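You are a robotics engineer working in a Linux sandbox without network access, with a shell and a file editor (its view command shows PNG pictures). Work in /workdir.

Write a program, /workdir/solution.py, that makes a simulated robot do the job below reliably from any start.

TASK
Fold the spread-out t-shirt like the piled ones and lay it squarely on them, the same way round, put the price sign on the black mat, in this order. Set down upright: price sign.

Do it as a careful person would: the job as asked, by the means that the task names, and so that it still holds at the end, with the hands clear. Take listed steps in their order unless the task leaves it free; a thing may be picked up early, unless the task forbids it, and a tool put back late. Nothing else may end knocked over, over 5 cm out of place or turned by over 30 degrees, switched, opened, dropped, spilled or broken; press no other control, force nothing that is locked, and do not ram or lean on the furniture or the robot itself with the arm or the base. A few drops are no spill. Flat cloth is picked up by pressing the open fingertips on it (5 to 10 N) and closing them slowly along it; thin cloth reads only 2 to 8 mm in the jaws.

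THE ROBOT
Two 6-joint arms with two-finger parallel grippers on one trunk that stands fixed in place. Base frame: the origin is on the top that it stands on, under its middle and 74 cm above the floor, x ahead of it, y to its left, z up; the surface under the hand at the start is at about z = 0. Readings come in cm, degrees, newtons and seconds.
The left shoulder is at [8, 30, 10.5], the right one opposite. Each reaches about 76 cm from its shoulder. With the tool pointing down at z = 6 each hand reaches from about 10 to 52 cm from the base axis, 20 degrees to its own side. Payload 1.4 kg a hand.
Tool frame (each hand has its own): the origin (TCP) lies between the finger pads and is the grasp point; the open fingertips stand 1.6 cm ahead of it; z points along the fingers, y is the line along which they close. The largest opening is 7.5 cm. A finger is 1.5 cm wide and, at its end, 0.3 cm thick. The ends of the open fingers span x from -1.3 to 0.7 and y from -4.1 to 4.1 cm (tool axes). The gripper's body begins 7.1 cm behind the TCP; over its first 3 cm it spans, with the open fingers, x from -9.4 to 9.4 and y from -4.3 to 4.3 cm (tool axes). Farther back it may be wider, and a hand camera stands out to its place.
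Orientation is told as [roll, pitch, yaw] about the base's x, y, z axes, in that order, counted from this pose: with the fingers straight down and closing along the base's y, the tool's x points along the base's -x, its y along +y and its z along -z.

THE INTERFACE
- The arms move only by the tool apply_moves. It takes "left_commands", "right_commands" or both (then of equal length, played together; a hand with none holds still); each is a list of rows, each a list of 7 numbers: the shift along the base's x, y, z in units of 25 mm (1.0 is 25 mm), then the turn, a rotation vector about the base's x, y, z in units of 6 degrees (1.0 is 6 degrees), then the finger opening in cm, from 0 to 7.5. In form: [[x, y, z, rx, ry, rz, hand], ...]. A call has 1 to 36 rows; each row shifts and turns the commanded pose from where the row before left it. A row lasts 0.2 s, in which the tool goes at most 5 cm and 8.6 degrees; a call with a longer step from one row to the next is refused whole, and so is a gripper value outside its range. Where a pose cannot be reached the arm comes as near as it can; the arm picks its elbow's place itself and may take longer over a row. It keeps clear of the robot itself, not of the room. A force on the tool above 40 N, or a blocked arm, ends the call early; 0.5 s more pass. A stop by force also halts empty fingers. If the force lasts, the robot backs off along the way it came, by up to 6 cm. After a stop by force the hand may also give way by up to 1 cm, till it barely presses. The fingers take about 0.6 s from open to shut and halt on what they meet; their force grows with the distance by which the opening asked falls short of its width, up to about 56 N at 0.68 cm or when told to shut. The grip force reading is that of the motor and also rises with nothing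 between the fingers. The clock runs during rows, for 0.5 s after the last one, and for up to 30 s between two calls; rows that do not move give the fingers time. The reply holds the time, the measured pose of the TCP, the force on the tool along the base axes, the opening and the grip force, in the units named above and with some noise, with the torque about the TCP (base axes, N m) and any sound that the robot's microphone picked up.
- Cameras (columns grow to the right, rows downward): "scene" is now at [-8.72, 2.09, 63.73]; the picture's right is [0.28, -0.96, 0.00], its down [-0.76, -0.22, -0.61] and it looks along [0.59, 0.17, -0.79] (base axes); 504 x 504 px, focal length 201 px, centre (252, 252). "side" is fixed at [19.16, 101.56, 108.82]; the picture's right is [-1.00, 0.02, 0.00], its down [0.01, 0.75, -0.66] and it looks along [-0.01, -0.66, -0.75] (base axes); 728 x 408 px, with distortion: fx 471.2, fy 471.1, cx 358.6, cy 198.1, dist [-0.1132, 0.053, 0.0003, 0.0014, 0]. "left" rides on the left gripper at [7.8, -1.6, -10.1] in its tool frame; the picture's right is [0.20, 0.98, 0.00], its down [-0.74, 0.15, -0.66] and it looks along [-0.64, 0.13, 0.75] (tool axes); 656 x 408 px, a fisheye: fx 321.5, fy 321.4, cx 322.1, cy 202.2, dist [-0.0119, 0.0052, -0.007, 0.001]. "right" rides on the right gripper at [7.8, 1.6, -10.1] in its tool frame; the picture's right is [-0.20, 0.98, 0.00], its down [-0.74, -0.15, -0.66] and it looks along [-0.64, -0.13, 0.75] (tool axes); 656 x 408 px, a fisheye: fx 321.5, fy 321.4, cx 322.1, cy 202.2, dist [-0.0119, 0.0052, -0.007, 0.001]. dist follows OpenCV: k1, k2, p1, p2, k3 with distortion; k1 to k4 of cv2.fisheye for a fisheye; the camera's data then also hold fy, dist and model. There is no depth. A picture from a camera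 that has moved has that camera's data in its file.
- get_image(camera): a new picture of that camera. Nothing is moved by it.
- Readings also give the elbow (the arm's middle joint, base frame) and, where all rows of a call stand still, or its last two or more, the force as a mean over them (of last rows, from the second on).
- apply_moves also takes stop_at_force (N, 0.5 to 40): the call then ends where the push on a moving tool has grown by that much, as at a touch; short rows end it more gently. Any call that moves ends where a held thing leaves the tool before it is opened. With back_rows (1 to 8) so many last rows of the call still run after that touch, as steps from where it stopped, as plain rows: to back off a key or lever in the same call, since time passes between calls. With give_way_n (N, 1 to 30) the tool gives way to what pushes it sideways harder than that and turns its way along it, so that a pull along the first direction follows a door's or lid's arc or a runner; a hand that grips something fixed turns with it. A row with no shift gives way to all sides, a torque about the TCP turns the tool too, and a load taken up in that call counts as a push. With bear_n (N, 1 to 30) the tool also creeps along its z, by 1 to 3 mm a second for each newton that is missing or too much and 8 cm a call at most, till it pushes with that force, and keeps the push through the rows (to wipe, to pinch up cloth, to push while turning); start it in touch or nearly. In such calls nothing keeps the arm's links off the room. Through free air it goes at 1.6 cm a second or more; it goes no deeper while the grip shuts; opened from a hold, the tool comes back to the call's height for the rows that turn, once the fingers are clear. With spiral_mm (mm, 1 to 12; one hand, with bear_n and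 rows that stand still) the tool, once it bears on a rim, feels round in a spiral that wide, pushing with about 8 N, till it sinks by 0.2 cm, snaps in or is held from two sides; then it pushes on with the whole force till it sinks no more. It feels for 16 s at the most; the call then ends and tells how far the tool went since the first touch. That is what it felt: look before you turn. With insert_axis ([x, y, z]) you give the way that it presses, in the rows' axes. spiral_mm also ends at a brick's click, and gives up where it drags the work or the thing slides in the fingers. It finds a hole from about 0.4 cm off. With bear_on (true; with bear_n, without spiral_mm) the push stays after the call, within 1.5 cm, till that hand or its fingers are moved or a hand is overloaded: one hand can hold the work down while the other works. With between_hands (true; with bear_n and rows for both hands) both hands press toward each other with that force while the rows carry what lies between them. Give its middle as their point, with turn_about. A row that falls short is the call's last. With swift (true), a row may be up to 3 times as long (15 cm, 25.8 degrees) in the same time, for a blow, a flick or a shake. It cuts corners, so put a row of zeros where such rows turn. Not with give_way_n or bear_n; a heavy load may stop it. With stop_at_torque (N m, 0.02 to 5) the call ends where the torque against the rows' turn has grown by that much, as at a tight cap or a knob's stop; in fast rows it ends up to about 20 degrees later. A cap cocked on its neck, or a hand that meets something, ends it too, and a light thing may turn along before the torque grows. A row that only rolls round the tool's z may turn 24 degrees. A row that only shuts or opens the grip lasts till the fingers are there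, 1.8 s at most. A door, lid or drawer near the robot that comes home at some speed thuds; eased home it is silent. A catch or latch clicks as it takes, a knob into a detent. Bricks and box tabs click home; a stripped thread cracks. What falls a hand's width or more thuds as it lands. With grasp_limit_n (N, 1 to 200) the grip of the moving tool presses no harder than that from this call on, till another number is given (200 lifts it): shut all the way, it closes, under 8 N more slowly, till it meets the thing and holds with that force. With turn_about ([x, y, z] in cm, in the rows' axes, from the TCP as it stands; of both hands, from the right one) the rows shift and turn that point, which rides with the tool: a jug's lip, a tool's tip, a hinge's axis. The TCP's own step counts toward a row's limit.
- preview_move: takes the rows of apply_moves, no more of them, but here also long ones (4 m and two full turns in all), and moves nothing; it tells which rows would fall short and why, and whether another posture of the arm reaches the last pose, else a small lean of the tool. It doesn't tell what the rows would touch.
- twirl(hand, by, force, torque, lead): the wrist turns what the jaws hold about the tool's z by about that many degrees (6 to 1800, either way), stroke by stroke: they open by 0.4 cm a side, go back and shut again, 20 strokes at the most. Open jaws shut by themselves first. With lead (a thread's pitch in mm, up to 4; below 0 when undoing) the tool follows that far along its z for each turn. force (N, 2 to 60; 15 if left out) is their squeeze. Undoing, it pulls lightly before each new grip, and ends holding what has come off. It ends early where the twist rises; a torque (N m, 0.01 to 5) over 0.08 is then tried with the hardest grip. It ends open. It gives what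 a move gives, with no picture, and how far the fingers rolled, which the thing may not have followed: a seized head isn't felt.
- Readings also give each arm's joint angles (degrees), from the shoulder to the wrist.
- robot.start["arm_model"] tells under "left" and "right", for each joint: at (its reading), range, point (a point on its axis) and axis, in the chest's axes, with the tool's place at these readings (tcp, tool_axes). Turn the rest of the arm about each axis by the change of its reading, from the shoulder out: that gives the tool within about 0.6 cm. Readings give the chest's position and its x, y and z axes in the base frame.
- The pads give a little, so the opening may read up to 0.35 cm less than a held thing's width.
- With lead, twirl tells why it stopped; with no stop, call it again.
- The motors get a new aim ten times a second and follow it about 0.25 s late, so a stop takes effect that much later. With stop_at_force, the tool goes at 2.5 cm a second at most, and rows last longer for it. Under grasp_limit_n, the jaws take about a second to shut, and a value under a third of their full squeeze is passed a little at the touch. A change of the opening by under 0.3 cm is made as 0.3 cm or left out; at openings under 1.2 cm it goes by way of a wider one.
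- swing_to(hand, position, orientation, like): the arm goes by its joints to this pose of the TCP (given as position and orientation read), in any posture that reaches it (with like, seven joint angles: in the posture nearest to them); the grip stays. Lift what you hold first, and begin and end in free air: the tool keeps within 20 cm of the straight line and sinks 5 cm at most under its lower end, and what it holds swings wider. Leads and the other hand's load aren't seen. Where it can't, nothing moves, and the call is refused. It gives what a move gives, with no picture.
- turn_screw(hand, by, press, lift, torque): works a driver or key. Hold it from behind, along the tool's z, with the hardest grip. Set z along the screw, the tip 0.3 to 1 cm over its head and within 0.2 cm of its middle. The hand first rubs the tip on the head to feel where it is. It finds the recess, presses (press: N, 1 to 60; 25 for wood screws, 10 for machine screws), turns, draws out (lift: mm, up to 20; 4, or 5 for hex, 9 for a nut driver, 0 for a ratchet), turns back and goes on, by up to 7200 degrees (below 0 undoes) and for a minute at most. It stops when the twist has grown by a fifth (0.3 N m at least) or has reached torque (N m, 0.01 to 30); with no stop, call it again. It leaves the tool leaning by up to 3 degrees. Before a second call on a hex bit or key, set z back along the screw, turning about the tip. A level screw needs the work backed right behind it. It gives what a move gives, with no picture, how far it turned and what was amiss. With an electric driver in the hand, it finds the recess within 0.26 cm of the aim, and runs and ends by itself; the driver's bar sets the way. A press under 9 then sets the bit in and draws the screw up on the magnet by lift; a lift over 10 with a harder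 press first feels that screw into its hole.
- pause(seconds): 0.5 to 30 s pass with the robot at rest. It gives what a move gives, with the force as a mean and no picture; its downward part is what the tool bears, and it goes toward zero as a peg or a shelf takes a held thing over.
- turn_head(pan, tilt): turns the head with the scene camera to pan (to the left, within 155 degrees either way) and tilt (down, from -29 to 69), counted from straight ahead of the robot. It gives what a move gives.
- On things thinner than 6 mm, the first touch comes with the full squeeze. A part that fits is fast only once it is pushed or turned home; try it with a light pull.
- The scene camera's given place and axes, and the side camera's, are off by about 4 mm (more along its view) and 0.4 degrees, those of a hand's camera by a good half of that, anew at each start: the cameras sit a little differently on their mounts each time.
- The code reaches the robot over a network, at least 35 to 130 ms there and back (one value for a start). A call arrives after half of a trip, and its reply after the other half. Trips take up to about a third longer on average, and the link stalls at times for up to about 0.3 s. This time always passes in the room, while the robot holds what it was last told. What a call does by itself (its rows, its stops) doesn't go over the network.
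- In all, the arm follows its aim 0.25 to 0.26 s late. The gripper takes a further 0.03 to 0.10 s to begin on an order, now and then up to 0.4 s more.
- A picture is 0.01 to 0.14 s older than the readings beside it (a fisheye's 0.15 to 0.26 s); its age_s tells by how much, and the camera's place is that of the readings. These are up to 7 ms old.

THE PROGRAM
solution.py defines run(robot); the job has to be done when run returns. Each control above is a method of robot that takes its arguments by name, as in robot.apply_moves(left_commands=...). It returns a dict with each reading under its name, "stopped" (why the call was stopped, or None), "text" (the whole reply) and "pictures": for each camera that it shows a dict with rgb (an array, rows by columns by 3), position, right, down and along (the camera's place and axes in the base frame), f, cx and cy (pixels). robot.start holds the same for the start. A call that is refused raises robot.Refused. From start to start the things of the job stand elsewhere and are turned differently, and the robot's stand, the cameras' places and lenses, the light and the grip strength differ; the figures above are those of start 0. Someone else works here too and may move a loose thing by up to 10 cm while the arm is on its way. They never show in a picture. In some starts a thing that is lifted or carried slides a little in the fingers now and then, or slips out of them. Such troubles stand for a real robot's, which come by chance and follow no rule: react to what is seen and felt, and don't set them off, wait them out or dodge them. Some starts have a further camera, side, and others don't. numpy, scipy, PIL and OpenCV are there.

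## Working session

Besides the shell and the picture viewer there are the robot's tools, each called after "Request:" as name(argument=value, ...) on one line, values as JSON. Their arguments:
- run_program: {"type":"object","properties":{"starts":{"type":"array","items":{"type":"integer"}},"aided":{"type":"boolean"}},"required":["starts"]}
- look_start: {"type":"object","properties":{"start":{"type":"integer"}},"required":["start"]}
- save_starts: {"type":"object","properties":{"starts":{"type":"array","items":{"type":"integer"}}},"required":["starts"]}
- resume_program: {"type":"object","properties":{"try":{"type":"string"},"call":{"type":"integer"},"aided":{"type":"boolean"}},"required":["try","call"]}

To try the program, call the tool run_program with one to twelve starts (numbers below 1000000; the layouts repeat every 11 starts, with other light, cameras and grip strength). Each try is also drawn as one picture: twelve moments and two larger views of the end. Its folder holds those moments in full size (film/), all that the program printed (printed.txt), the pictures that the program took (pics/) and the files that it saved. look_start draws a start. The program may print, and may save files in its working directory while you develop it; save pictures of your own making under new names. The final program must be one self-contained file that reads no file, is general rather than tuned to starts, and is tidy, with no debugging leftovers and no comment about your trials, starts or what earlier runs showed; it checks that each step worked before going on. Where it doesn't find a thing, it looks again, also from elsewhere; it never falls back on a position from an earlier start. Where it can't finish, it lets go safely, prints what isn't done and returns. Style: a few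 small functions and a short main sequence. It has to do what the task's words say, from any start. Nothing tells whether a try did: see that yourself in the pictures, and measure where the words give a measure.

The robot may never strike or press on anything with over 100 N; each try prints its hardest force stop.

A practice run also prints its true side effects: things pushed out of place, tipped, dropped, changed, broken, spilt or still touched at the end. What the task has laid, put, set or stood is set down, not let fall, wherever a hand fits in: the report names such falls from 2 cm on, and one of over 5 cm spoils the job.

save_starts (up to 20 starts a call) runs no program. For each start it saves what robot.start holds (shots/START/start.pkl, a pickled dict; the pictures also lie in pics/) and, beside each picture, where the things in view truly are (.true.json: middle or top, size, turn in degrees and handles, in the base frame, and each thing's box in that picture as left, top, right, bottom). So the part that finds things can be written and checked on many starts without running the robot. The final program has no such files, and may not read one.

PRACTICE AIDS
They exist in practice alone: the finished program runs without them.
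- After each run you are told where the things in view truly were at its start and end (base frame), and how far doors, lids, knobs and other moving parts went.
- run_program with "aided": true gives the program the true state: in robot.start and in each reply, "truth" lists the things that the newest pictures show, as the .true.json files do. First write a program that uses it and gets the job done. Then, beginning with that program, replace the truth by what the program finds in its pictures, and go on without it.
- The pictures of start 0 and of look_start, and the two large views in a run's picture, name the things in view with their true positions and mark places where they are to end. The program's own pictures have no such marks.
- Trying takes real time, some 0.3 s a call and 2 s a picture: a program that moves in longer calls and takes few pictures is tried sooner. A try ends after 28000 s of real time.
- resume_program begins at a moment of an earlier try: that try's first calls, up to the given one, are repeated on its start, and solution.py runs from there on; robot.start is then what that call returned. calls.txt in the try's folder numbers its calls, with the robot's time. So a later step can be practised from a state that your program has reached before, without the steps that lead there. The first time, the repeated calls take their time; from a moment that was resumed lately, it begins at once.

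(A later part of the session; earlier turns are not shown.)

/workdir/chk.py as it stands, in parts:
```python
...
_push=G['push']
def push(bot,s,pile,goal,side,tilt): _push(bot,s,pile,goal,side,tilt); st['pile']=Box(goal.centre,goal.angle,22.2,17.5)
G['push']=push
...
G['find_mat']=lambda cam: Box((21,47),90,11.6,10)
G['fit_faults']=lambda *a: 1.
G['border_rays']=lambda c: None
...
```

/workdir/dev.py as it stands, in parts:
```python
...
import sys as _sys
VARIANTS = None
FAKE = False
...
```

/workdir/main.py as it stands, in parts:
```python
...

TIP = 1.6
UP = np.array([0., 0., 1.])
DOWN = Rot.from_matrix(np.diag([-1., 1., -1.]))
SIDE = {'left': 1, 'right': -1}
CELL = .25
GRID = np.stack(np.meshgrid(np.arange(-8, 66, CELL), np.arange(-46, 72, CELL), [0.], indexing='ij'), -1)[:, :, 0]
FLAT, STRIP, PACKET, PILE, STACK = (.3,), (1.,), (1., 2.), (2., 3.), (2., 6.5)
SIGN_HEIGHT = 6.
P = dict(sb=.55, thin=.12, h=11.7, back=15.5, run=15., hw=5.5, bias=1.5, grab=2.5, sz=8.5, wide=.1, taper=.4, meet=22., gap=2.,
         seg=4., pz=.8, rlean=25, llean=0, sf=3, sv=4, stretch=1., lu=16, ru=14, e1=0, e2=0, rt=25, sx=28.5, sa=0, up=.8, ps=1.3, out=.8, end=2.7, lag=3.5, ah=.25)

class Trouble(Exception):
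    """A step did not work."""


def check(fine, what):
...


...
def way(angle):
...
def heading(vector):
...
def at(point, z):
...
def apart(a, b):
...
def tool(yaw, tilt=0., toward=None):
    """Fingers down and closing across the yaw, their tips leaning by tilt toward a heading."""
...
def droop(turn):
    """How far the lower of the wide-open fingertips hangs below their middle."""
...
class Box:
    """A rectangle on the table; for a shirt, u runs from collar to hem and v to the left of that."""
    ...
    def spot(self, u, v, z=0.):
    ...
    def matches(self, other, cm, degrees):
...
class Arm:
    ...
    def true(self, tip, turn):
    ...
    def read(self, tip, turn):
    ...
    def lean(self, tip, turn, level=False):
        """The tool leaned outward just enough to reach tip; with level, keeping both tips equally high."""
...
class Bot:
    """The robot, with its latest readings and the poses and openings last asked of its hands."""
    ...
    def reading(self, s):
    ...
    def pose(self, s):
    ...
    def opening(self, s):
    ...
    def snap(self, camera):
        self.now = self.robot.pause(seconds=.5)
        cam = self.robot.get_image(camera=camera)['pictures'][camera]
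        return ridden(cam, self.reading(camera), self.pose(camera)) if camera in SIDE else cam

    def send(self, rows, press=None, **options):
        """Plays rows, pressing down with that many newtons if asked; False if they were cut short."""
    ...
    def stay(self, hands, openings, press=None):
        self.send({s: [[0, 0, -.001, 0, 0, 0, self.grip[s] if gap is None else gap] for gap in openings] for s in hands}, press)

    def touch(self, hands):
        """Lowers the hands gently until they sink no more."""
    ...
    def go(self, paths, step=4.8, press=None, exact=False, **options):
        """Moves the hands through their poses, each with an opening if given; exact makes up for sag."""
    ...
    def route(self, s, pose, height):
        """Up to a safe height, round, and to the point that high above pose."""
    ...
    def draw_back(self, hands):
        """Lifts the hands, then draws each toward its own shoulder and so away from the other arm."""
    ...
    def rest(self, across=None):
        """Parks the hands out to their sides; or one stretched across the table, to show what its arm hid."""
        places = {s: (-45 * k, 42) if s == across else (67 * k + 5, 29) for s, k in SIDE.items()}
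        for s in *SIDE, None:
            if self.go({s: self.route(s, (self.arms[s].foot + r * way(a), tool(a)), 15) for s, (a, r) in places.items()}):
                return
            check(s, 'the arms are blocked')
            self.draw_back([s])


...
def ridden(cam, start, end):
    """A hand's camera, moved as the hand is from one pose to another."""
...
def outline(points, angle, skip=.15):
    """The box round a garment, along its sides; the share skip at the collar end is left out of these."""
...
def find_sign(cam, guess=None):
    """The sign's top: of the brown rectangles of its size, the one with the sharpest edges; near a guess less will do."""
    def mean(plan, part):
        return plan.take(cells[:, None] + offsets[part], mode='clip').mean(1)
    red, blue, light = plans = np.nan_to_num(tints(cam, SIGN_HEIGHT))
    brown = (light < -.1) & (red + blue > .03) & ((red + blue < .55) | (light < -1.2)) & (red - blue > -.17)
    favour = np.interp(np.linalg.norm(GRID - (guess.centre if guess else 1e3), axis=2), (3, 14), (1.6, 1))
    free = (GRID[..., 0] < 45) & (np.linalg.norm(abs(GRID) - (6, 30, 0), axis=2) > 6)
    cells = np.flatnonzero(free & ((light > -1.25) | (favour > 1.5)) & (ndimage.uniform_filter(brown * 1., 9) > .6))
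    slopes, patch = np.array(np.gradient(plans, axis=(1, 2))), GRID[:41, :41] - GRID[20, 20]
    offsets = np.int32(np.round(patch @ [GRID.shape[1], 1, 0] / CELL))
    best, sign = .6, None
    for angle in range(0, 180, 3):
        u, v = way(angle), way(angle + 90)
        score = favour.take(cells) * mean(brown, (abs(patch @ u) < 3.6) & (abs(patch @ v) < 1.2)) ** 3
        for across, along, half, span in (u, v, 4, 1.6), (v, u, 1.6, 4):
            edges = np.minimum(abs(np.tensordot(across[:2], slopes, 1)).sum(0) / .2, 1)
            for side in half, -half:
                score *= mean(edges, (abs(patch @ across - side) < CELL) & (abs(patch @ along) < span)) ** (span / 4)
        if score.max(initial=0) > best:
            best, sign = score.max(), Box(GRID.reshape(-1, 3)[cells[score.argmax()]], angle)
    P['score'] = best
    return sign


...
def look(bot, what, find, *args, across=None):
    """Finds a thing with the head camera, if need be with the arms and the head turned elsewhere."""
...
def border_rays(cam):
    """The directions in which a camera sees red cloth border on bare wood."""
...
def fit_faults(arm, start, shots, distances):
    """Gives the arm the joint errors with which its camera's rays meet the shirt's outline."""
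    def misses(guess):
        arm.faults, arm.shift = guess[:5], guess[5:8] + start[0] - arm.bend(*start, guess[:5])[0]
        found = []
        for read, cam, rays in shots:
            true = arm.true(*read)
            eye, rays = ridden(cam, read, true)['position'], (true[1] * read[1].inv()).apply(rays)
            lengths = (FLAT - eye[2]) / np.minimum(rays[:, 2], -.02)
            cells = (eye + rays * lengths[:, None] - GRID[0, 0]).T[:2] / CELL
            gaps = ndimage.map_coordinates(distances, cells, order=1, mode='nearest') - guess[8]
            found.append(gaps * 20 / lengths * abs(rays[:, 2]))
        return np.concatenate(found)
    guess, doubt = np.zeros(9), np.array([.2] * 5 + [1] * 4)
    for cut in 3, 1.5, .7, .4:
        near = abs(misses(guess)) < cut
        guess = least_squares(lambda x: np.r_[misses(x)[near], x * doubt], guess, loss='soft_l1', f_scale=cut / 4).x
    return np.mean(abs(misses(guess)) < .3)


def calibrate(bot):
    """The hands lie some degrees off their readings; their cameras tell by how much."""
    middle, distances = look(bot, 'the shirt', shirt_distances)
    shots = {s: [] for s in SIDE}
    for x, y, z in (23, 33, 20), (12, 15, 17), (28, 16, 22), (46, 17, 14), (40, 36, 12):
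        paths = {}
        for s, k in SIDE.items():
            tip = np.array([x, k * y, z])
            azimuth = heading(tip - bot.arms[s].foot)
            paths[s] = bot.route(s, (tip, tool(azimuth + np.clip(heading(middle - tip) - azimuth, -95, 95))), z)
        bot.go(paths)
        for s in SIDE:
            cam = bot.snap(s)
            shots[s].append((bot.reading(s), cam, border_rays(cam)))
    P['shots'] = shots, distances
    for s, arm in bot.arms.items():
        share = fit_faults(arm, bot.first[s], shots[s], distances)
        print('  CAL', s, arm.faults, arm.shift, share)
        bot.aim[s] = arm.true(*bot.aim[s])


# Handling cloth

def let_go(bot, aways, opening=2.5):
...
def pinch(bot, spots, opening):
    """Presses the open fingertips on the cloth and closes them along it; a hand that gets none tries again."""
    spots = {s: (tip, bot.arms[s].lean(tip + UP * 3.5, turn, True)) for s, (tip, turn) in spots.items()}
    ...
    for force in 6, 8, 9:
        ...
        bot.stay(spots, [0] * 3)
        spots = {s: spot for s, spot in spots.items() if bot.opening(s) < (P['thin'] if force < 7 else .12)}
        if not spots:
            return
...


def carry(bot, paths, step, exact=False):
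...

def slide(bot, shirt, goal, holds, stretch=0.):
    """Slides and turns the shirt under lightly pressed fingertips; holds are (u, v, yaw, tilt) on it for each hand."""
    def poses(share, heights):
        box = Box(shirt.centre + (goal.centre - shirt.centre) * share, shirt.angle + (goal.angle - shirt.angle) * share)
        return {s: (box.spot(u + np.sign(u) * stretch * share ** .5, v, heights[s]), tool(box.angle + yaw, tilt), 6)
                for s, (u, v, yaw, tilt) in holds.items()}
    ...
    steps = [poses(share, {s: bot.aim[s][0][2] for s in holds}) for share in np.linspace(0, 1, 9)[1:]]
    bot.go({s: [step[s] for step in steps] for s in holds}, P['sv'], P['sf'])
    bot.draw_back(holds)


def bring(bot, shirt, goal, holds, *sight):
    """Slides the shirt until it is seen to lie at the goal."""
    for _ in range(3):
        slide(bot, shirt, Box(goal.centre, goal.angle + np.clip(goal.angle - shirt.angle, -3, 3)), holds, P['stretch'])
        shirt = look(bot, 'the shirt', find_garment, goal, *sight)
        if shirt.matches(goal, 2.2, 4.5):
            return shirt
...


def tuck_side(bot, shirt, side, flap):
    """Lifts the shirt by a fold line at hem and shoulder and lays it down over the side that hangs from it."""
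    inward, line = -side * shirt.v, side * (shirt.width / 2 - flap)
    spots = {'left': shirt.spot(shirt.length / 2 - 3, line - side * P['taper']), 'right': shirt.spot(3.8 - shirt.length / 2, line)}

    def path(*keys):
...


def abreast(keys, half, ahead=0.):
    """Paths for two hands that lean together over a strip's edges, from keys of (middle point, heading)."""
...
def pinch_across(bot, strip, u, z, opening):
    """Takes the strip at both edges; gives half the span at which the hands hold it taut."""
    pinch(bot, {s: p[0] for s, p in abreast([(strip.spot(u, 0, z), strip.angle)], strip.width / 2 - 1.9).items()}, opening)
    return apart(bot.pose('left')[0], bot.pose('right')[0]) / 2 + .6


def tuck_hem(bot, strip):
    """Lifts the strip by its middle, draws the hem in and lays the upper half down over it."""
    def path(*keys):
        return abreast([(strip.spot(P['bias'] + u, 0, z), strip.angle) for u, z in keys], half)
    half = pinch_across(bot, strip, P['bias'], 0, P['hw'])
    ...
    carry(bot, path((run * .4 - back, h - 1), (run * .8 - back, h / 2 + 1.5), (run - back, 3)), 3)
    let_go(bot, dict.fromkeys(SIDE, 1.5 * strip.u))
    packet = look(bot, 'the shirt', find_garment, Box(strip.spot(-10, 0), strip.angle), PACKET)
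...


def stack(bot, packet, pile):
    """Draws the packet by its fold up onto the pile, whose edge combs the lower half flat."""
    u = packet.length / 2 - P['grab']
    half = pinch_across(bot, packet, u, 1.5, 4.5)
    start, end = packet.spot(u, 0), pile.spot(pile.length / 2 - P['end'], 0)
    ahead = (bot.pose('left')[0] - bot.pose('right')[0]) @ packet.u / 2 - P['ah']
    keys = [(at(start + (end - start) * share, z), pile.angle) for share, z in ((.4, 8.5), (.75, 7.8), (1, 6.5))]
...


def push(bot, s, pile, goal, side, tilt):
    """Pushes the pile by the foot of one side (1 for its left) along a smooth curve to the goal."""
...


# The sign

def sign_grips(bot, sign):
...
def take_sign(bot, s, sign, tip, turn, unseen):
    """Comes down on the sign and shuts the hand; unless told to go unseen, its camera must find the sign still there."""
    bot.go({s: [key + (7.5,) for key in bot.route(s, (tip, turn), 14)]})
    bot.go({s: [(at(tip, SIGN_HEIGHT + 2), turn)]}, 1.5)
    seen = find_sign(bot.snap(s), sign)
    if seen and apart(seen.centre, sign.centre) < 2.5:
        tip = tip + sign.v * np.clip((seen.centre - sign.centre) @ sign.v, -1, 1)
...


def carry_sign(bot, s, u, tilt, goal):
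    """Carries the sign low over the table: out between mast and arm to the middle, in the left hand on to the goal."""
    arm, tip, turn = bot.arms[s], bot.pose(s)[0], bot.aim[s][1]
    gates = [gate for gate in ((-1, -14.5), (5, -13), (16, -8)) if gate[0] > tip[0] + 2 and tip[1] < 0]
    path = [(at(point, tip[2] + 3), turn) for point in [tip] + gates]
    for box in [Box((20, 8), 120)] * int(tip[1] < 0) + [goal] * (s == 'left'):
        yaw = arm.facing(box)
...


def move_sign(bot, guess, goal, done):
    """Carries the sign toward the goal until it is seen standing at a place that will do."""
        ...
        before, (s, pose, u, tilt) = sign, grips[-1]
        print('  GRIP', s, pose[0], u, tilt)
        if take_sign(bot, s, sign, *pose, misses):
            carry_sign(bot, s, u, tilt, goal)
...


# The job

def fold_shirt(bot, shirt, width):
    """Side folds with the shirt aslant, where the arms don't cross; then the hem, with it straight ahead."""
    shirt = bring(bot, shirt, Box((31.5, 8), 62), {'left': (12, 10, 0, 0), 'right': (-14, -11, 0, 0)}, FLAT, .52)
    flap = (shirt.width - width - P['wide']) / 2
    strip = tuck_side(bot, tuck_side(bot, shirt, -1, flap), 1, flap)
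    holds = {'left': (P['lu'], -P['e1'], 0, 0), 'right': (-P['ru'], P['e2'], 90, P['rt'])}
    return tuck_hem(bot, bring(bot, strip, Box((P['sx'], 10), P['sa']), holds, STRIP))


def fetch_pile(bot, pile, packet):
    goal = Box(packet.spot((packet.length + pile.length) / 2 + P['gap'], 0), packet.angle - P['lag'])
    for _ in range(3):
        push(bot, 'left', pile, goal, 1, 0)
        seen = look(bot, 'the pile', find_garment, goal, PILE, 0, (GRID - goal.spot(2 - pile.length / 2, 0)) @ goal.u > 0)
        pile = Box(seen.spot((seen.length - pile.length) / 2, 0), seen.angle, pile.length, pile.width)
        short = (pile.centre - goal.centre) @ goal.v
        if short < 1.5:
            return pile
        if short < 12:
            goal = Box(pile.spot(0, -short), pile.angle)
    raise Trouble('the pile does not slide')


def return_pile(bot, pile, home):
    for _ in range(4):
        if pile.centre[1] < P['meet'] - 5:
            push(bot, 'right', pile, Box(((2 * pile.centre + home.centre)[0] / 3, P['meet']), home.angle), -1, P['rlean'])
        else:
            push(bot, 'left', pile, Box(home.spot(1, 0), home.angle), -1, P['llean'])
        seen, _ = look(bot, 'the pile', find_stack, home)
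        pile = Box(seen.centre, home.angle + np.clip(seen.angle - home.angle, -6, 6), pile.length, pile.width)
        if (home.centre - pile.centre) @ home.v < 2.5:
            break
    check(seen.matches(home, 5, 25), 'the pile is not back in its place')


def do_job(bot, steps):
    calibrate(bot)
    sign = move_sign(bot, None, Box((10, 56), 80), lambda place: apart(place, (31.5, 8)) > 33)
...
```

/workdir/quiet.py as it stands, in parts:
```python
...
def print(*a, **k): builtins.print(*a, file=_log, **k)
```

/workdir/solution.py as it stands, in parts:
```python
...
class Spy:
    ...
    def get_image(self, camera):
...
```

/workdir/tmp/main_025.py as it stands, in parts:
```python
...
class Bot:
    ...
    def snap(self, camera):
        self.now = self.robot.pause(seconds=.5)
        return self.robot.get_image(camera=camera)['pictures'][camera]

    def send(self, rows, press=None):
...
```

```bash
cd /workdir && python3 - <<'E'
s=open('main.py').read()
def rep(a,b,n=1):
    global s
    assert s.count(a)==n,(a,s.count(a))
    s=s.replace(a,b)
i=s.index("P = dict("); j=s.index("class Trouble")
s=s[:i].rstrip('\n')+'\n\n\n'+s[j:]
rep('''TIP = 1.6
UP = np.array([0., 0., 1.])
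DOWN = Rot.from_matrix(np.diag([-1., 1., -1.]))
SIDE = {'left': 1, 'right': -1}
CELL = .25
GRID = np.stack(np.meshgrid(np.arange(-8, 66, CELL), np.arange(-46, 72, CELL), [0.], indexing='ij'), -1)[:, :, 0]
FLAT, STRIP, PACKET, PILE, STACK = (.3,), (1.,), (1., 2.), (2., 3.), (2., 6.5)
SIGN_HEIGHT = 6.
''','''TIP = 1.6  # from the TCP to the fingertips
UP = np.array([0., 0., 1.])
DOWN = Rot.from_matrix(np.diag([-1., 1., -1.]))
SIDE = {'left': 1, 'right': -1}
CELL = .25  # pictures are redrawn as plans of the table, on a grid this fine
GRID = np.stack(np.meshgrid(np.arange(-8, 66, CELL), np.arange(-46, 72, CELL), [0.], indexing='ij'), -1)[:, :, 0]
FLAT, STRIP, PACKET, PILE, STACK = (.3,), (1.,), (1., 2.), (2., 3.), (2., 6.5)  # heights that the cloth fills
SIGN_HEIGHT = 6.

# Working places, as (point, heading), chosen for the reach of the arms.
SIDE_FOLDS, HEM_FOLD = ((31.5, 8), 65), ((28.5, 10), -3)
SIGN_HANDOVER, SIGN_ASIDE = ((20, 8), 120), ((10, 56), 80)
SIGN_LANE = (-1, -14.5), (5, -13), (16, -8)  # between the mast and the right arm's foot
PILE_HANDOVER_Y = 22
''')
rep("    P['score'] = best\n","")
rep("    return np.mean(abs(misses(guess)) < .3)\n","    return np.mean(abs(misses(guess)) < .3) > .5\n")
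rep('''    """Gives the arm the joint errors with which its camera's rays meet the shirt's outline."""''','''    """Gives the arm the joint errors with which its camera's rays meet the shirt's outline; True if most then do."""''')
i=s.index("def calibrate(bot):"); j=s.index("# Handling cloth")
s=s[:i]+'''def survey(bot, middle):
    """For each hand, its readings, camera and rays to the cloth's border from several places round the shirt."""
    shots = {s: [] for s in SIDE}
    for x, y, z in (23, 33, 20), (12, 15, 17), (28, 16, 22), (46, 17, 14), (40, 36, 12):
        paths = {}
        for s, k in SIDE.items():
            tip = np.array([x, k * y, z])
            azimuth = heading(tip - bot.arms[s].foot)
            paths[s] = bot.route(s, (tip, tool(azimuth + np.clip(heading(middle - tip) - azimuth, -95, 95))), z)
        bot.go(paths)
        for s in SIDE:
            cam = bot.snap(s)
            shots[s].append((bot.reading(s), cam, border_rays(cam)))
    return shots


def calibrate(bot):
    """The hands lie some degrees off their readings; their cameras tell by how much."""
    for _ in range(2):
        middle, distances = look(bot, 'the shirt', shirt_distances)
        shots, agreed = survey(bot, middle), True
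        for s, arm in bot.arms.items():
            aim = arm.read(*bot.aim[s])
            agreed &= fit_faults(arm, bot.first[s], shots[s], distances)
            bot.aim[s] = arm.true(*aim)
        if agreed:
            return
    raise Trouble('the cameras do not agree on where the shirt lies')


'''+s[j:]
rep("bot.opening(s) < (P['thin'] if force < 7 else .12)}","bot.opening(s) < .12}")
rep('''def slide(bot, shirt, goal, holds, stretch=0.):
    """Slides and turns the shirt under lightly pressed fingertips; holds are (u, v, yaw, tilt) on it for each hand."""''','''def slide(bot, shirt, goal, holds):
    """Slides and turns the shirt, taut under lightly pressed fingertips; holds are each hand's (u, v, yaw, tilt)."""''')
rep("u + np.sign(u) * stretch * share ** .5","u + np.sign(u) * share ** .5")
rep("P['sv'], P['sf'])","4, press=3)")
rep("slide(bot, shirt, Box(goal.centre, goal.angle + np.clip(goal.angle - shirt.angle, -3, 3)), holds, P['stretch'])","slide(bot, shirt, goal, holds)")
rep("shirt.matches(goal, 2.2, 4.5)","shirt.matches(goal, 2.5, 7.5)")
rep("""    spots = {'left': shirt.spot(shirt.length / 2 - 3, line - side * P['taper']), 'right': shirt.spot(3.8 - shirt.length / 2, line)}
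""","""    spots = {'left': shirt.spot(shirt.length / 2 - 3, line - .4 * side),
             'right': shirt.spot(3.8 - shirt.length / 2, line)}
""")
rep("""    pinch(bot, {s: p[0] for s, p in abreast([(strip.spot(u, 0, z), strip.angle)], strip.width / 2 - 1.9).items()}, opening)
""","""    paths = abreast([(strip.spot(u, 0, z), strip.angle)], strip.width / 2 - 1.9)
    pinch(bot, {s: path[0] for s, path in paths.items()}, opening)
""")
i=s.index("        return abreast([(strip.spot(P['bias']"); j=s.index("    let_go(bot, dict.fromkeys(SIDE, 1.5 * strip.u))")
s=s[:i]+'''        return abreast([(strip.spot(u, 0, z), strip.angle) for u, z in keys], half)
    half = pinch_across(bot, strip, 1.5, 0, 5.5)
    carry(bot, path((.5, 4.5), (-3.5, 11.7), (-9, 11.7)), 3)
    carry(bot, path((-14, 11.7)), 3, exact=True)
    carry(bot, path((-8, 10.7), (-2, 7.35), (1, 3)), 3)
'''+s[j:]
rep("packet.length / 2 - P['grab']","packet.length / 2 - 2.5")
rep("pile.spot(pile.length / 2 - P['end'], 0)","pile.spot(pile.length / 2 - 2.4, -.6)")
rep("@ packet.u / 2 - P['ah']","@ packet.u / 2 - .25")
i=s.index("def push(bot"); j=s.index("# The sign\n")
s=s[:i]+'''def push_path(bot, s, pile, goal, side, tilt):
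    """Poses behind one side of the pile (1 for its left) that steer it along a smooth curve to the goal."""
    chord, arm = goal.centre - pile.centre, bot.arms[s]
    t = np.linspace(0, 1, int(np.linalg.norm(chord) / 4) + 2)[:, None]
    first, last = (-side * box.v * np.linalg.norm(chord) for box in (pile, goal))
    points = pile.centre + t ** 2 * (3 - 2 * t) * chord + t * (1 - t) * ((1 - t) * first - t * last)
    courses = 6 * t * (1 - t) * chord + (1 - t) * (1 - 3 * t) * first - t * (2 - 3 * t) * last
    keys = [(points[0], courses[0], gap) for gap in (5.5, 3.5)] + [(*key, 1.4) for key in zip(points, courses)]
    for point, course, gap in keys:
        angle = heading(course)
        tip = at(point - way(angle) * (pile.width / 2 + gap), .8)
        spare = UP + .8 * way(heading(tip - arm.foot))
        yield tip, arm.lean(tip + spare, tool(angle + 90 + 90 * SIDE[s], tilt, angle), True)


def push(bot, s, pile, goal, side, tilt=0.):
    """Feels for the table beside the pile, then pushes the pile by its foot with the open fingertips."""
    (tip, turn), *path = push_path(bot, s, pile, goal, side, tilt)
    bot.go({s: bot.route(s, (tip, turn), 14) + [(at(tip, 5), turn, 7.5)]})
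    bot.go({s: [(at(tip, 2.7), turn)]}, 1.5, exact=1 - UP)
    bot.touch([s])
    height, stops = bot.aim[s][0][2] + .8 - droop(turn), 0
    for tip, turn in path:
        bot.go({s: [(at(tip, height + droop(turn) + .4 * stops), turn)]}, 1.3, exact=1 - UP)
        stops += bool(bot.now['stopped'])
        if stops > 2:
            break
    tip, turn = bot.aim[s]
    bot.go({s: [(at(tip + side * goal.v * 4, z), turn) for z in (3, 14)]}, 4)


'''+s[j:]
rep('''    """Carries the sign low over the table: out between mast and arm to the middle, in the left hand on to the goal."""''','''    """Carries the sign low to the handover, in the left hand on to the goal, and sets it down by touch."""''')
rep("for gate in ((-1, -14.5), (5, -13), (16, -8)) if","for gate in SIGN_LANE if")
rep("[Box((20, 8), 120)] * int","[Box(*SIGN_HANDOVER)] * int")
rep("        print('  GRIP', s, pose[0], u, tilt)\n","")
i=s.index("# The job\n")
s=s[:i]+'''# The job

def fold_shirt(bot, shirt, width):
    """Side folds with the shirt aslant, where the arms don't cross; then the hem, with it straight ahead."""
    shirt = bring(bot, shirt, Box(*SIDE_FOLDS), {'left': (12, 10, 0, 0), 'right': (-14, -11, 0, 0)}, FLAT, .52)
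    flap = (shirt.width - width - .1) / 2
    strip = tuck_side(bot, tuck_side(bot, shirt, -1, flap), 1, flap)
    strip = bring(bot, strip, Box(*HEM_FOLD), {'left': (16, 0, 0, 0), 'right': (-14, 0, 90, 25)}, STRIP)
    return tuck_hem(bot, strip)


def fetch_pile(bot, pile, packet):
    """Slides the pile into line with the packet, just beyond its fold."""
    goal = Box(packet.spot((packet.length + pile.length) / 2 + 2, 0), packet.angle - 3.5)
    for _ in range(3):
        push(bot, 'left', pile, goal, 1)
        past_packet = (GRID - goal.spot(2 - pile.length / 2, 0)) @ goal.u > 0
        seen = look(bot, 'the pile', find_garment, goal, PILE, 0, past_packet)
        pile = Box(seen.spot((seen.length - pile.length) / 2, 0), seen.angle, pile.length, pile.width)
        short = (pile.centre - goal.centre) @ goal.v
        if short < 1.5:
            return pile
        if short < 12:
            goal = Box(pile.spot(0, -short), pile.angle)
    raise Trouble('the pile does not slide')


def return_pile(bot, pile, home):
    """Slides the pile back: with the right hand until the left can get behind it, then with the left."""
    for _ in range(4):
        if pile.centre[1] < PILE_HANDOVER_Y - 5:
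            push(bot, 'right', pile, Box(((2 * pile.centre + home.centre)[0] / 3, PILE_HANDOVER_Y), home.angle), -1, 25)
        else:
            push(bot, 'left', pile, Box(home.spot(1, 0), home.angle), -1)
        seen, _ = look(bot, 'the pile', find_stack, home)
        pile = Box(seen.centre, home.angle + np.clip(seen.angle - home.angle, -6, 6), pile.length, pile.width)
        if (home.centre - pile.centre) @ home.v < 2.5:
            break
    check(seen.matches(home, 5, 25), 'the pile is not back in its place')


def do_job(bot, to_do):
    calibrate(bot)
    sign = move_sign(bot, None, Box(*SIGN_ASIDE), lambda place: apart(place, SIDE_FOLDS[0]) > 33)
    shirt, pile = look(bot, 'the shirt or the pile', find_shirt_and_pile)
    packet = fold_shirt(bot, shirt, pile.width)
    to_do.remove('fold the shirt')

    home = look(bot, 'the pile', find_garment, pile, PILE)
    pile = fetch_pile(bot, home, packet)
    stack(bot, packet, pile)
    return_pile(bot, pile, home)
    to_do.remove('lay it on the pile')

    mat = look(bot, 'the black mat', find_mat, across='left')
    move_sign(bot, sign, mat, lambda place: apart(place, mat.centre) < 2.2)
    to_do.remove('put the sign on the mat')
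    bot.rest()


def run(robot):
    bot = Bot(robot)
    to_do = ['fold the shirt', 'lay it on the pile', 'put the sign on the mat']
    try:
        do_job(bot, to_do)
    except (Trouble, robot.Refused) as trouble:
        print(f'Stopped: {trouble}. Not done: {", ".join(to_do) or "park the arms"}.')
        with suppress(Trouble, robot.Refused):
            let_go(bot, dict.fromkeys(SIDE, 0), 7.5)
            bot.rest()
'''
open('main.py','w').write(s)
E
grep -n "P\[" main.py; awk 'length>120{print FILENAME": "FNR": "length}' main.py; wc -l main.py
sed -i 's/^VARIANTS = None$/VARIANTS = None\nP = {}/' dev.py; sed -i "s/G\['fit_faults'\]=lambda \*a: 1\./G['fit_faults']=lambda *a: True/; s/def push(bot,s,pile,goal,side,tilt):/def push(bot,s,pile,goal,side,tilt=0.):/" chk.py
python3 chk.py 36 "dict()"; python3 chk.py 1 "dict()"
```

```text
main.py: 201: 128
main.py: 267: 122
main.py: 355: 122
main.py: 623: 121
742 main.py
 15 rows err 0.0 right 14 | arms 3.6 upper motor 14 | self 6.1 cam mastfoot right 14 | low 5.9 << #56 99s slide<bring |l [45.5  9.1  2. ] k-0 t0 F[ 0  0 -1] g
#141 278s rest |l [15.  57.6 16. ] k-0 t3 F[ 0  0 -1] g7.50 |r [ 19.6 -55.6  16. ] k-0 t3 F[-1 -1 -1 time 278
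 15 rows err 0.0 right 14 | arms 3.6 upper motor 14 | self 6.1 cam mastfoot right 14 | low 5.9 << #56 98s slide<bring |l [45.5  9.1  2. ] k-0 t0 F[0 0 0] g6.0
 23 rows err 0.0 left 22 | arms 7.7 motor upper 22 | self 3.4 cam mast left 22 | low 21.5 << #129 247s take_sign<move_sign |l [  5.  -13.8  15. ] k-8 t12
 4 rows err 0.0 left 3 | arms 3.7 motor upper 3 | self 3.4 cam mast left 1 | low 17.0 << #130 249s take_sign<move_sign |l [  5.  -13.8   9. ] k-3 t4 
 8 rows err 0.0 left 7 | arms 1.1 motor upper 7 | self 3.7 cam mast left 0 | low 10.7 << #133 251s take_sign<move_sign |l [  5.  -13.8   2. ] k-0 t0 
 4 rows err 0 | arms 1.1 motor upper 0 | self 99 | low 99.0 << #134 252s take_sign<move_sign |l [  5.  -13.8   2. ] k-0 t0 
 22 rows err 0.0 left 21 | arms 1.2 motor upper 0 | self 3.9 cam mast left 0 | low 12.0 << #135 257s carry_sign<move_sign |l [23.4 12.7  6. ] k-0 t0 F[
#141 276s rest |l [15.  57.6 16. ] k-0 t3 F[0 0 0] g7.50 |r [ 19.6 -55.6  16. ] k0 t3 F[-1  0  0] g7 time 276
```

```bash
cd /workdir && python3 - <<'E'
s=open('main.py').read()
def rep(a,b,n=1):
    global s
    assert s.count(a)==n,(a,s.count(a))
    s=s.replace(a,b)
rep("""        cam = self.robot.get_image(camera=camera)['pictures'][camera]
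        return ridden(cam, self.reading(camera), self.pose(camera)) if camera in SIDE else cam
""","""        return self.robot.get_image(camera=camera)['pictures'][camera]
""")
rep("""    seen = find_sign(bot.snap(s), sign)
""","""    cam = bot.snap(s)
    seen = find_sign(ridden(cam, bot.reading(s), bot.pose(s)), sign)
""")
rep("""        self.send({s: [[0, 0, -.001, 0, 0, 0, self.grip[s] if gap is None else gap] for gap in openings] for s in hands}, press)
""","""        self.send({s: [[0, 0, -.001, 0, 0, 0, self.grip[s] if gap is None else gap] for gap in openings]
                   for s in hands}, press)
""")
rep("""            if self.go({s: self.route(s, (self.arms[s].foot + r * way(a), tool(a)), 15) for s, (a, r) in places.items()}):
                return
            check(s, 'the arms are blocked')
            self.draw_back([s])
""","""            if self.go({s: self.route(s, pose, 15) for s, pose in poses.items()}):
                return
            check(to_free, 'the arms are blocked')
            self.draw_back([to_free])
""")
rep("""        for s in *SIDE, None:
""","""        poses = {s: (self.arms[s].foot + r * way(a), tool(a)) for s, (a, r) in places.items()}
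        for to_free in *SIDE, None:
""")
rep('''"""The sign's top: of the brown rectangles of its size, the one with the sharpest edges; near a guess less will do."""''','''"""The sign's top: the brown rectangle of its size with the sharpest edges; near a guess less will do."""''')
rep('''"""Comes down on the sign and shuts the hand; unless told to go unseen, its camera must find the sign still there."""''','''"""Comes down on the sign and shuts the hand; unless told to go unseen, its camera must see the sign there."""''')
open('main.py','w').write(s)
E
awk 'length>120{print FILENAME": "FNR": "length}' main.py; python3 chk.py 36 "dict()" | tail -1; python3 -m pyflakes main.py 2>&1 | head; cp main.py solution.py; cp main.py tmp/main_039.py
```

```text
#141 278s rest |l [15.  57.6 16. ] k-0 t3 F[ 0  0 -1] g7.50 |r [ 19.6 -55.6  16. ] k-0 t3 F[-1 -1 -1 time 278
python3.13: No module named pyflakes
```

Request:
run_program(starts=[100,101,102,103,104,105,106,107,108,109,110,111])

```text
start 100: the program ran to its end; ended at 373 s after 198 calls; force stops 0; side effects: none; picture: runs/039_start100/film.png
truly, at the start (base frame, cm): red t-shirt middle [29.6, 3.5, 0.2], its own corners (two of the hem, then the upper outer ends) [[55.4, -8.7, 0.2], [49.3, 24.1, 0.2], [13.7, 26.2, 0.2], [22.9, -23.4, 0.3]], the middle of its top edge [9.7, -0.2, 0.2], 100% lying open; price sign middle [5.8, -14.6, 3.0], turned 131.0 degrees; black mat top [21.0, 47.0, 0.2], turned 90.0 degrees; folded red t-shirt middle [44.2, 52.2, 3.1], turned 91.0 degrees; folded red t-shirt middle [43.1, 52.9, 1.0], turned 89.0 degrees
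truly, at the end (base frame, cm): red t-shirt middle [45.6, 52.6, 5.3], its own corners (two of the hem, then the upper outer ends) [[36.9, 48.1, 5.2], [37.3, 56.3, 5.0], [40.1, 48.4, 5.4], [43.1, 53.8, 4.7]], the middle of its top edge [33.9, 52.3, 4.3], 29% lying open; price sign middle [21.6, 46.1, 3.2], turned -90.0 degrees; black mat top [21.0, 47.0, 0.2], turned 90.0 degrees; folded red t-shirt middle [43.6, 52.0, 3.1], turned 92.0 degrees; folded red t-shirt middle [42.6, 51.9, 1.0], turned 90.0 degrees

start 101: the program ran to its end; ended at 406 s after 218 calls; force stops 0; side effects: none; picture: runs/039_start101/film.png
truly, at the start (base frame, cm): red t-shirt middle [31.8, 7.8, 0.2], its own corners (two of the hem, then the upper outer ends) [[55.8, -7.6, 0.2], [54.0, 25.6, 0.2], [19.0, 32.4, 0.3], [21.6, -18.0, 0.3]], the middle of its top edge [11.5, 6.7, 0.2], 100% lying open; price sign middle [10.7, -14.0, 3.0], turned -60.0 degrees; black mat top [21.0, 47.0, 0.2], turned 90.0 degrees; folded red t-shirt middle [44.2, 52.2, 3.1], turned 91.0 degrees; folded red t-shirt middle [43.1, 52.9, 1.0], turned 89.0 degrees
truly, at the end (base frame, cm): red t-shirt middle [44.1, 52.7, 5.3], its own corners (two of the hem, then the upper outer ends) [[34.9, 49.7, 5.1], [36.2, 54.8, 5.0], [39.6, 49.2, 6.0], [40.3, 58.7, 5.1]], the middle of its top edge [32.5, 52.0, 4.1], 27% lying open; price sign middle [20.5, 47.3, 3.2], turned 90.0 degrees; black mat top [21.0, 47.0, 0.2], turned 90.0 degrees; folded red t-shirt middle [44.1, 52.2, 3.1], turned 88.0 degrees; folded red t-shirt middle [43.1, 52.2, 1.0], turned 89.0 degrees

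start 102: the program ran to its end; ended at 371 s after 198 calls; force stops 0; side effects: none; picture: runs/039_start102/film.png
truly, at the start (base frame, cm): red t-shirt middle [35.4, 11.7, 0.2], its own corners (two of the hem, then the upper outer ends) [[59.7, -3.3, 0.2], [57.3, 29.9, 0.2], [22.2, 36.0, 0.3], [25.8, -14.3, 0.3]], the middle of its top edge [15.2, 10.2, 0.2], 100% lying open; price sign middle [2.1, -13.1, 3.0], turned -128.0 degrees; black mat top [21.0, 47.0, 0.2], turned 90.0 degrees; folded red t-shirt middle [44.2, 52.2, 3.1], turned 91.0 degrees; folded red t-shirt middle [43.1, 52.9, 1.0], turned 89.0 degrees
truly, at the end (base frame, cm): red t-shirt middle [45.7, 53.2, 5.3], its own corners (two of the hem, then the upper outer ends) [[37.1, 49.5, 4.8], [36.1, 55.9, 5.1], [42.0, 50.9, 5.0], [42.1, 55.3, 4.9]], the middle of its top edge [34.4, 54.0, 4.2], 27% lying open; price sign middle [21.1, 47.1, 3.2], turned 90.0 degrees; black mat top [21.0, 47.0, 0.2], turned 90.0 degrees; folded red t-shirt middle [43.5, 51.9, 1.0], turned 90.0 degrees; folded red t-shirt middle [46.0, 52.7, 3.1], turned 90.0 degrees

start 103: the program ran to its end; ended at 435 s after 218 calls; force stops 0; side effects: none; picture: runs/039_start103/film.png
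truly, at the start (base frame, cm): red t-shirt middle [33.3, 11.3, 0.2], its own corners (two of the hem, then the upper outer ends) [[58.1, -2.8, 0.2], [54.6, 30.3, 0.2], [19.2, 35.2, 0.3], [24.5, -15.0, 0.3]], the middle of its top edge [13.1, 9.2, 0.2], 100% lying open; price sign middle [7.7, -9.5, 3.0], turned -133.0 degrees; black mat top [21.0, 47.0, 0.2], turned 90.0 degrees; folded red t-shirt middle [44.2, 52.2, 3.1], turned 91.0 degrees; folded red t-shirt middle [43.1, 52.9, 1.0], turned 89.0 degrees
truly, at the end (base frame, cm): red t-shirt middle [44.3, 53.6, 5.5], its own corners (two of the hem, then the upper outer ends) [[36.2, 49.6, 4.6], [36.4, 55.3, 5.2], [38.8, 49.5, 5.7], [41.3, 55.8, 6.0]], the middle of its top edge [33.1, 54.8, 4.3], 28% lying open; price sign middle [20.6, 47.3, 3.2], turned 90.0 degrees; black mat top [21.0, 47.0, 0.2], turned 90.0 degrees; folded red t-shirt middle [42.6, 52.9, 1.0], turned 89.0 degrees; folded red t-shirt middle [44.2, 53.0, 3.1], turned 90.0 degrees

start 104: the program ran to its end; ended at 450 s after 242 calls; force stops 0; side effects: none; picture: runs/039_start104/film.png
truly, at the start (base frame, cm): red t-shirt middle [31.8, 12.5, 0.2], its own corners (two of the hem, then the upper outer ends) [[55.5, -3.4, 0.2], [54.4, 29.8, 0.2], [19.5, 37.3, 0.3], [21.1, -13.1, 0.3]], the middle of its top edge [11.5, 11.8, 0.2], 100% lying open; price sign middle [1.6, -12.9, 3.0], turned -110.0 degrees; black mat top [21.0, 47.0, 0.2], turned 90.0 degrees; folded red t-shirt middle [44.2, 52.2, 3.1], turned 91.0 degrees; folded red t-shirt middle [43.1, 52.9, 1.0], turned 89.0 degrees
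truly, at the end (base frame, cm): red t-shirt middle [44.8, 53.7, 5.3], its own corners (two of the hem, then the upper outer ends) [[35.6, 52.1, 5.3], [36.3, 55.8, 5.1], [40.7, 52.2, 5.2], [40.6, 59.3, 5.4]], the middle of its top edge [33.3, 53.9, 4.2], 26% lying open; price sign middle [21.0, 46.7, 3.2], turned 88.0 degrees; black mat top [21.0, 47.0, 0.2], turned 90.0 degrees; folded red t-shirt middle [44.6, 53.3, 3.1], turned 88.0 degrees; folded red t-shirt middle [43.3, 53.4, 1.0], turned 88.0 degrees

start 105: the program ran to its end; ended at 462 s after 339 calls; force stops 0; side effects: none; picture: runs/039_start105/film.png
truly, at the start (base frame, cm): red t-shirt middle [34.2, 5.0, 0.2], its own corners (two of the hem, then the upper outer ends) [[57.8, -11.1, 0.2], [56.9, 22.2, 0.2], [22.1, 29.9, 0.3], [23.4, -20.5, 0.3]], the middle of its top edge [13.9, 4.5, 0.2], 100% lying open; price sign middle [1.7, -17.4, 3.0], turned -119.0 degrees; black mat top [21.0, 47.0, 0.2], turned 90.0 degrees; folded red t-shirt middle [44.2, 52.2, 3.1], turned 91.0 degrees; folded red t-shirt middle [43.1, 52.9, 1.0], turned 89.0 degrees
truly, at the end (base frame, cm): red t-shirt middle [45.2, 53.7, 5.4], its own corners (two of the hem, then the upper outer ends) [[36.2, 50.1, 5.2], [36.5, 55.9, 5.2], [40.8, 50.3, 5.4], [41.8, 57.7, 5.1]], the middle of its top edge [33.9, 54.6, 4.3], 27% lying open; price sign middle [20.5, 46.8, 3.2], turned 89.0 degrees; black mat top [21.0, 47.0, 0.2], turned 90.0 degrees; folded red t-shirt middle [44.1, 52.9, 3.1], turned 91.0 degrees; folded red t-shirt middle [42.9, 52.8, 1.0], turned 89.0 degrees

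start 106: the program ran to its end; ended at 413 s after 366 calls; force stops 0; side effects: none; picture: runs/039_start106/film.png
truly, at the start (base frame, cm): red t-shirt middle [30.3, 8.9, 0.2], its own corners (two of the hem, then the upper outer ends) [[53.7, -7.5, 0.2], [53.3, 25.8, 0.2], [18.9, 33.9, 0.2], [19.1, -16.4, 0.3]], the middle of its top edge [10.1, 8.7, 0.2], 100% lying open; price sign middle [2.7, -16.4, 3.0], turned 53.0 degrees; black mat top [21.0, 47.0, 0.2], turned 90.0 degrees; folded red t-shirt middle [44.2, 52.2, 3.1], turned 91.0 degrees; folded red t-shirt middle [43.1, 52.9, 1.0], turned 89.0 degrees
truly, at the end (base frame, cm): red t-shirt middle [44.9, 53.3, 5.2], its own corners (two of the hem, then the upper outer ends) [[36.0, 48.9, 4.9], [35.9, 55.7, 5.2], [40.5, 49.4, 5.2], [39.8, 56.5, 5.1]], the middle of its top edge [33.5, 55.0, 4.3], 29% lying open; price sign middle [21.1, 46.1, 3.2], turned -91.0 degrees; black mat top [21.0, 47.0, 0.2], turned 90.0 degrees; folded red t-shirt middle [44.3, 53.0, 3.1], turned 87.0 degrees; folded red t-shirt middle [42.9, 52.4, 1.0], turned 88.0 degrees

start 107: the program ran to its end; ended at 418 s after 218 calls; force stops 0; side effects: none; picture: runs/039_start107/film.png
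truly, at the start (base frame, cm): red t-shirt middle [31.0, 8.1, 0.2], its own corners (two of the hem, then the upper outer ends) [[56.4, -4.9, 0.2], [51.4, 28.0, 0.2], [15.9, 31.4, 0.3], [23.4, -18.5, 0.3]], the middle of its top edge [10.9, 5.1, 0.2], 100% lying open; price sign middle [10.0, -11.1, 3.0], turned 103.0 degrees; black mat top [21.0, 47.0, 0.2], turned 90.0 degrees; folded red t-shirt middle [44.2, 52.2, 3.1], turned 91.0 degrees; folded red t-shirt middle [43.1, 52.9, 1.0], turned 89.0 degrees
truly, at the end (base frame, cm): red t-shirt middle [44.1, 52.8, 5.6], its own corners (two of the hem, then the upper outer ends) [[36.4, 48.9, 5.2], [35.4, 54.4, 5.1], [40.4, 46.8, 6.1], [40.8, 56.3, 5.2]], the middle of its top edge [32.7, 51.8, 4.2], 27% lying open; price sign middle [20.5, 47.8, 3.2], turned -90.0 degrees; black mat top [21.0, 47.0, 0.2], turned 90.0 degrees; folded red t-shirt middle [41.9, 51.6, 1.0], turned 89.0 degrees; folded red t-shirt middle [44.1, 52.9, 3.1], turned 91.0 degrees

start 108: the program ran to its end; ended at 405 s after 235 calls; force stops 0; side effects: none; picture: runs/039_start108/film.png
truly, at the start (base frame, cm): red t-shirt middle [35.3, 10.4, 0.2], its own corners (two of the hem, then the upper outer ends) [[58.7, -5.9, 0.2], [58.1, 27.4, 0.2], [23.4, 35.4, 0.3], [24.3, -15.0, 0.3]], the middle of its top edge [15.0, 10.0, 0.2], 100% lying open; price sign middle [4.0, -15.4, 3.0], turned -16.0 degrees; black mat top [21.0, 47.0, 0.2], turned 90.0 degrees; folded red t-shirt middle [44.2, 52.2, 3.1], turned 91.0 degrees; folded red t-shirt middle [43.1, 52.9, 1.0], turned 89.0 degrees
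truly, at the end (base frame, cm): red t-shirt middle [45.1, 52.9, 5.4], its own corners (two of the hem, then the upper outer ends) [[35.4, 50.0, 5.0], [37.1, 55.4, 5.1], [40.3, 55.1, 5.1], [42.0, 53.0, 5.8]], the middle of its top edge [33.7, 53.6, 4.0], 28% lying open; price sign middle [21.7, 45.8, 3.2], turned 89.0 degrees; black mat top [21.0, 47.0, 0.2], turned 90.0 degrees; folded red t-shirt middle [43.1, 52.4, 1.0], turned 89.0 degrees; folded red t-shirt middle [45.4, 52.4, 3.1], turned 89.0 degrees

start 109: the program ran to its end; ended at 369 s after 205 calls; force stops 0; side effects: none; picture: runs/039_start109/film.png
truly, at the start (base frame, cm): red t-shirt middle [34.0, 10.3, 0.2], its own corners (two of the hem, then the upper outer ends) [[58.8, -3.8, 0.2], [55.3, 29.3, 0.2], [19.9, 34.2, 0.3], [25.2, -16.0, 0.3]], the middle of its top edge [13.8, 8.2, 0.2], 100% lying open; price sign middle [0.3, -15.2, 3.0], turned 38.0 degrees; black mat top [21.0, 47.0, 0.2], turned 90.0 degrees; folded red t-shirt middle [44.2, 52.2, 3.1], turned 91.0 degrees; folded red t-shirt middle [43.1, 52.9, 1.0], turned 89.0 degrees
truly, at the end (base frame, cm): red t-shirt middle [45.5, 54.3, 5.4], its own corners (two of the hem, then the upper outer ends) [[35.7, 49.2, 4.8], [37.7, 59.3, 5.7], [41.3, 51.0, 5.1], [42.3, 57.5, 5.0]], the middle of its top edge [34.1, 55.8, 3.3], 28% lying open; price sign middle [20.8, 46.4, 3.2], turned -90.0 degrees; black mat top [21.0, 47.0, 0.2], turned 90.0 degrees; folded red t-shirt middle [43.2, 53.0, 1.0], turned 90.0 degrees; folded red t-shirt middle [46.1, 54.2, 3.1], turned 86.0 degrees

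start 110: the program ran to its end; ended at 406 s after 217 calls; force stops 0; side effects: none; picture: runs/039_start110/film.png
truly, at the start (base frame, cm): red t-shirt middle [34.5, 12.1, 0.2], its own corners (two of the hem, then the upper outer ends) [[59.9, -0.9, 0.2], [54.9, 32.0, 0.2], [19.4, 35.4, 0.3], [26.9, -14.5, 0.3]], the middle of its top edge [14.4, 9.1, 0.2], 100% lying open; price sign middle [16.4, -16.8, 3.0], turned 103.0 degrees; black mat top [21.0, 47.0, 0.2], turned 90.0 degrees; folded red t-shirt middle [44.2, 52.2, 3.1], turned 91.0 degrees; folded red t-shirt middle [43.1, 52.9, 1.0], turned 89.0 degrees
truly, at the end (base frame, cm): red t-shirt middle [44.4, 53.8, 5.3], its own corners (two of the hem, then the upper outer ends) [[35.0, 48.2, 5.2], [36.1, 57.2, 5.0], [40.7, 50.2, 5.2], [41.2, 55.8, 5.3]], the middle of its top edge [32.6, 54.6, 4.2], 29% lying open; price sign middle [20.4, 47.7, 3.2], turned -89.0 degrees; black mat top [21.0, 47.0, 0.2], turned 90.0 degrees; folded red t-shirt middle [44.1, 52.7, 3.1], turned 88.0 degrees; folded red t-shirt middle [42.5, 52.6, 1.0], turned 88.0 degrees

start 111: the program ran to its end; ended at 421 s after 220 calls; force stops 0; side effects: none; picture: runs/039_start111/film.png
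truly, at the start (base frame, cm): red t-shirt middle [29.6, 3.5, 0.2], its own corners (two of the hem, then the upper outer ends) [[55.4, -8.7, 0.2], [49.3, 24.1, 0.2], [13.7, 26.2, 0.2], [22.9, -23.4, 0.3]], the middle of its top edge [9.7, -0.2, 0.2], 100% lying open; price sign middle [5.8, -14.6, 3.0], turned 131.0 degrees; black mat top [21.0, 47.0, 0.2], turned 90.0 degrees; folded red t-shirt middle [44.2, 52.2, 3.1], turned 91.0 degrees; folded red t-shirt middle [43.1, 52.9, 1.0], turned 89.0 degrees
truly, at the end (base frame, cm): red t-shirt middle [45.2, 52.9, 5.2], its own corners (two of the hem, then the upper outer ends) [[35.5, 49.3, 5.0], [36.5, 56.2, 5.0], [39.6, 48.2, 5.6], [42.2, 57.5, 5.1]], the middle of its top edge [33.7, 51.9, 4.3], 28% lying open; price sign middle [20.5, 45.2, 3.2], turned -90.0 degrees; black mat top [21.0, 47.0, 0.2], turned 90.0 degrees; folded red t-shirt middle [43.6, 52.3, 3.1], turned 88.0 degrees; folded red t-shirt middle [42.2, 52.0, 1.0], turned 88.0 degrees
```

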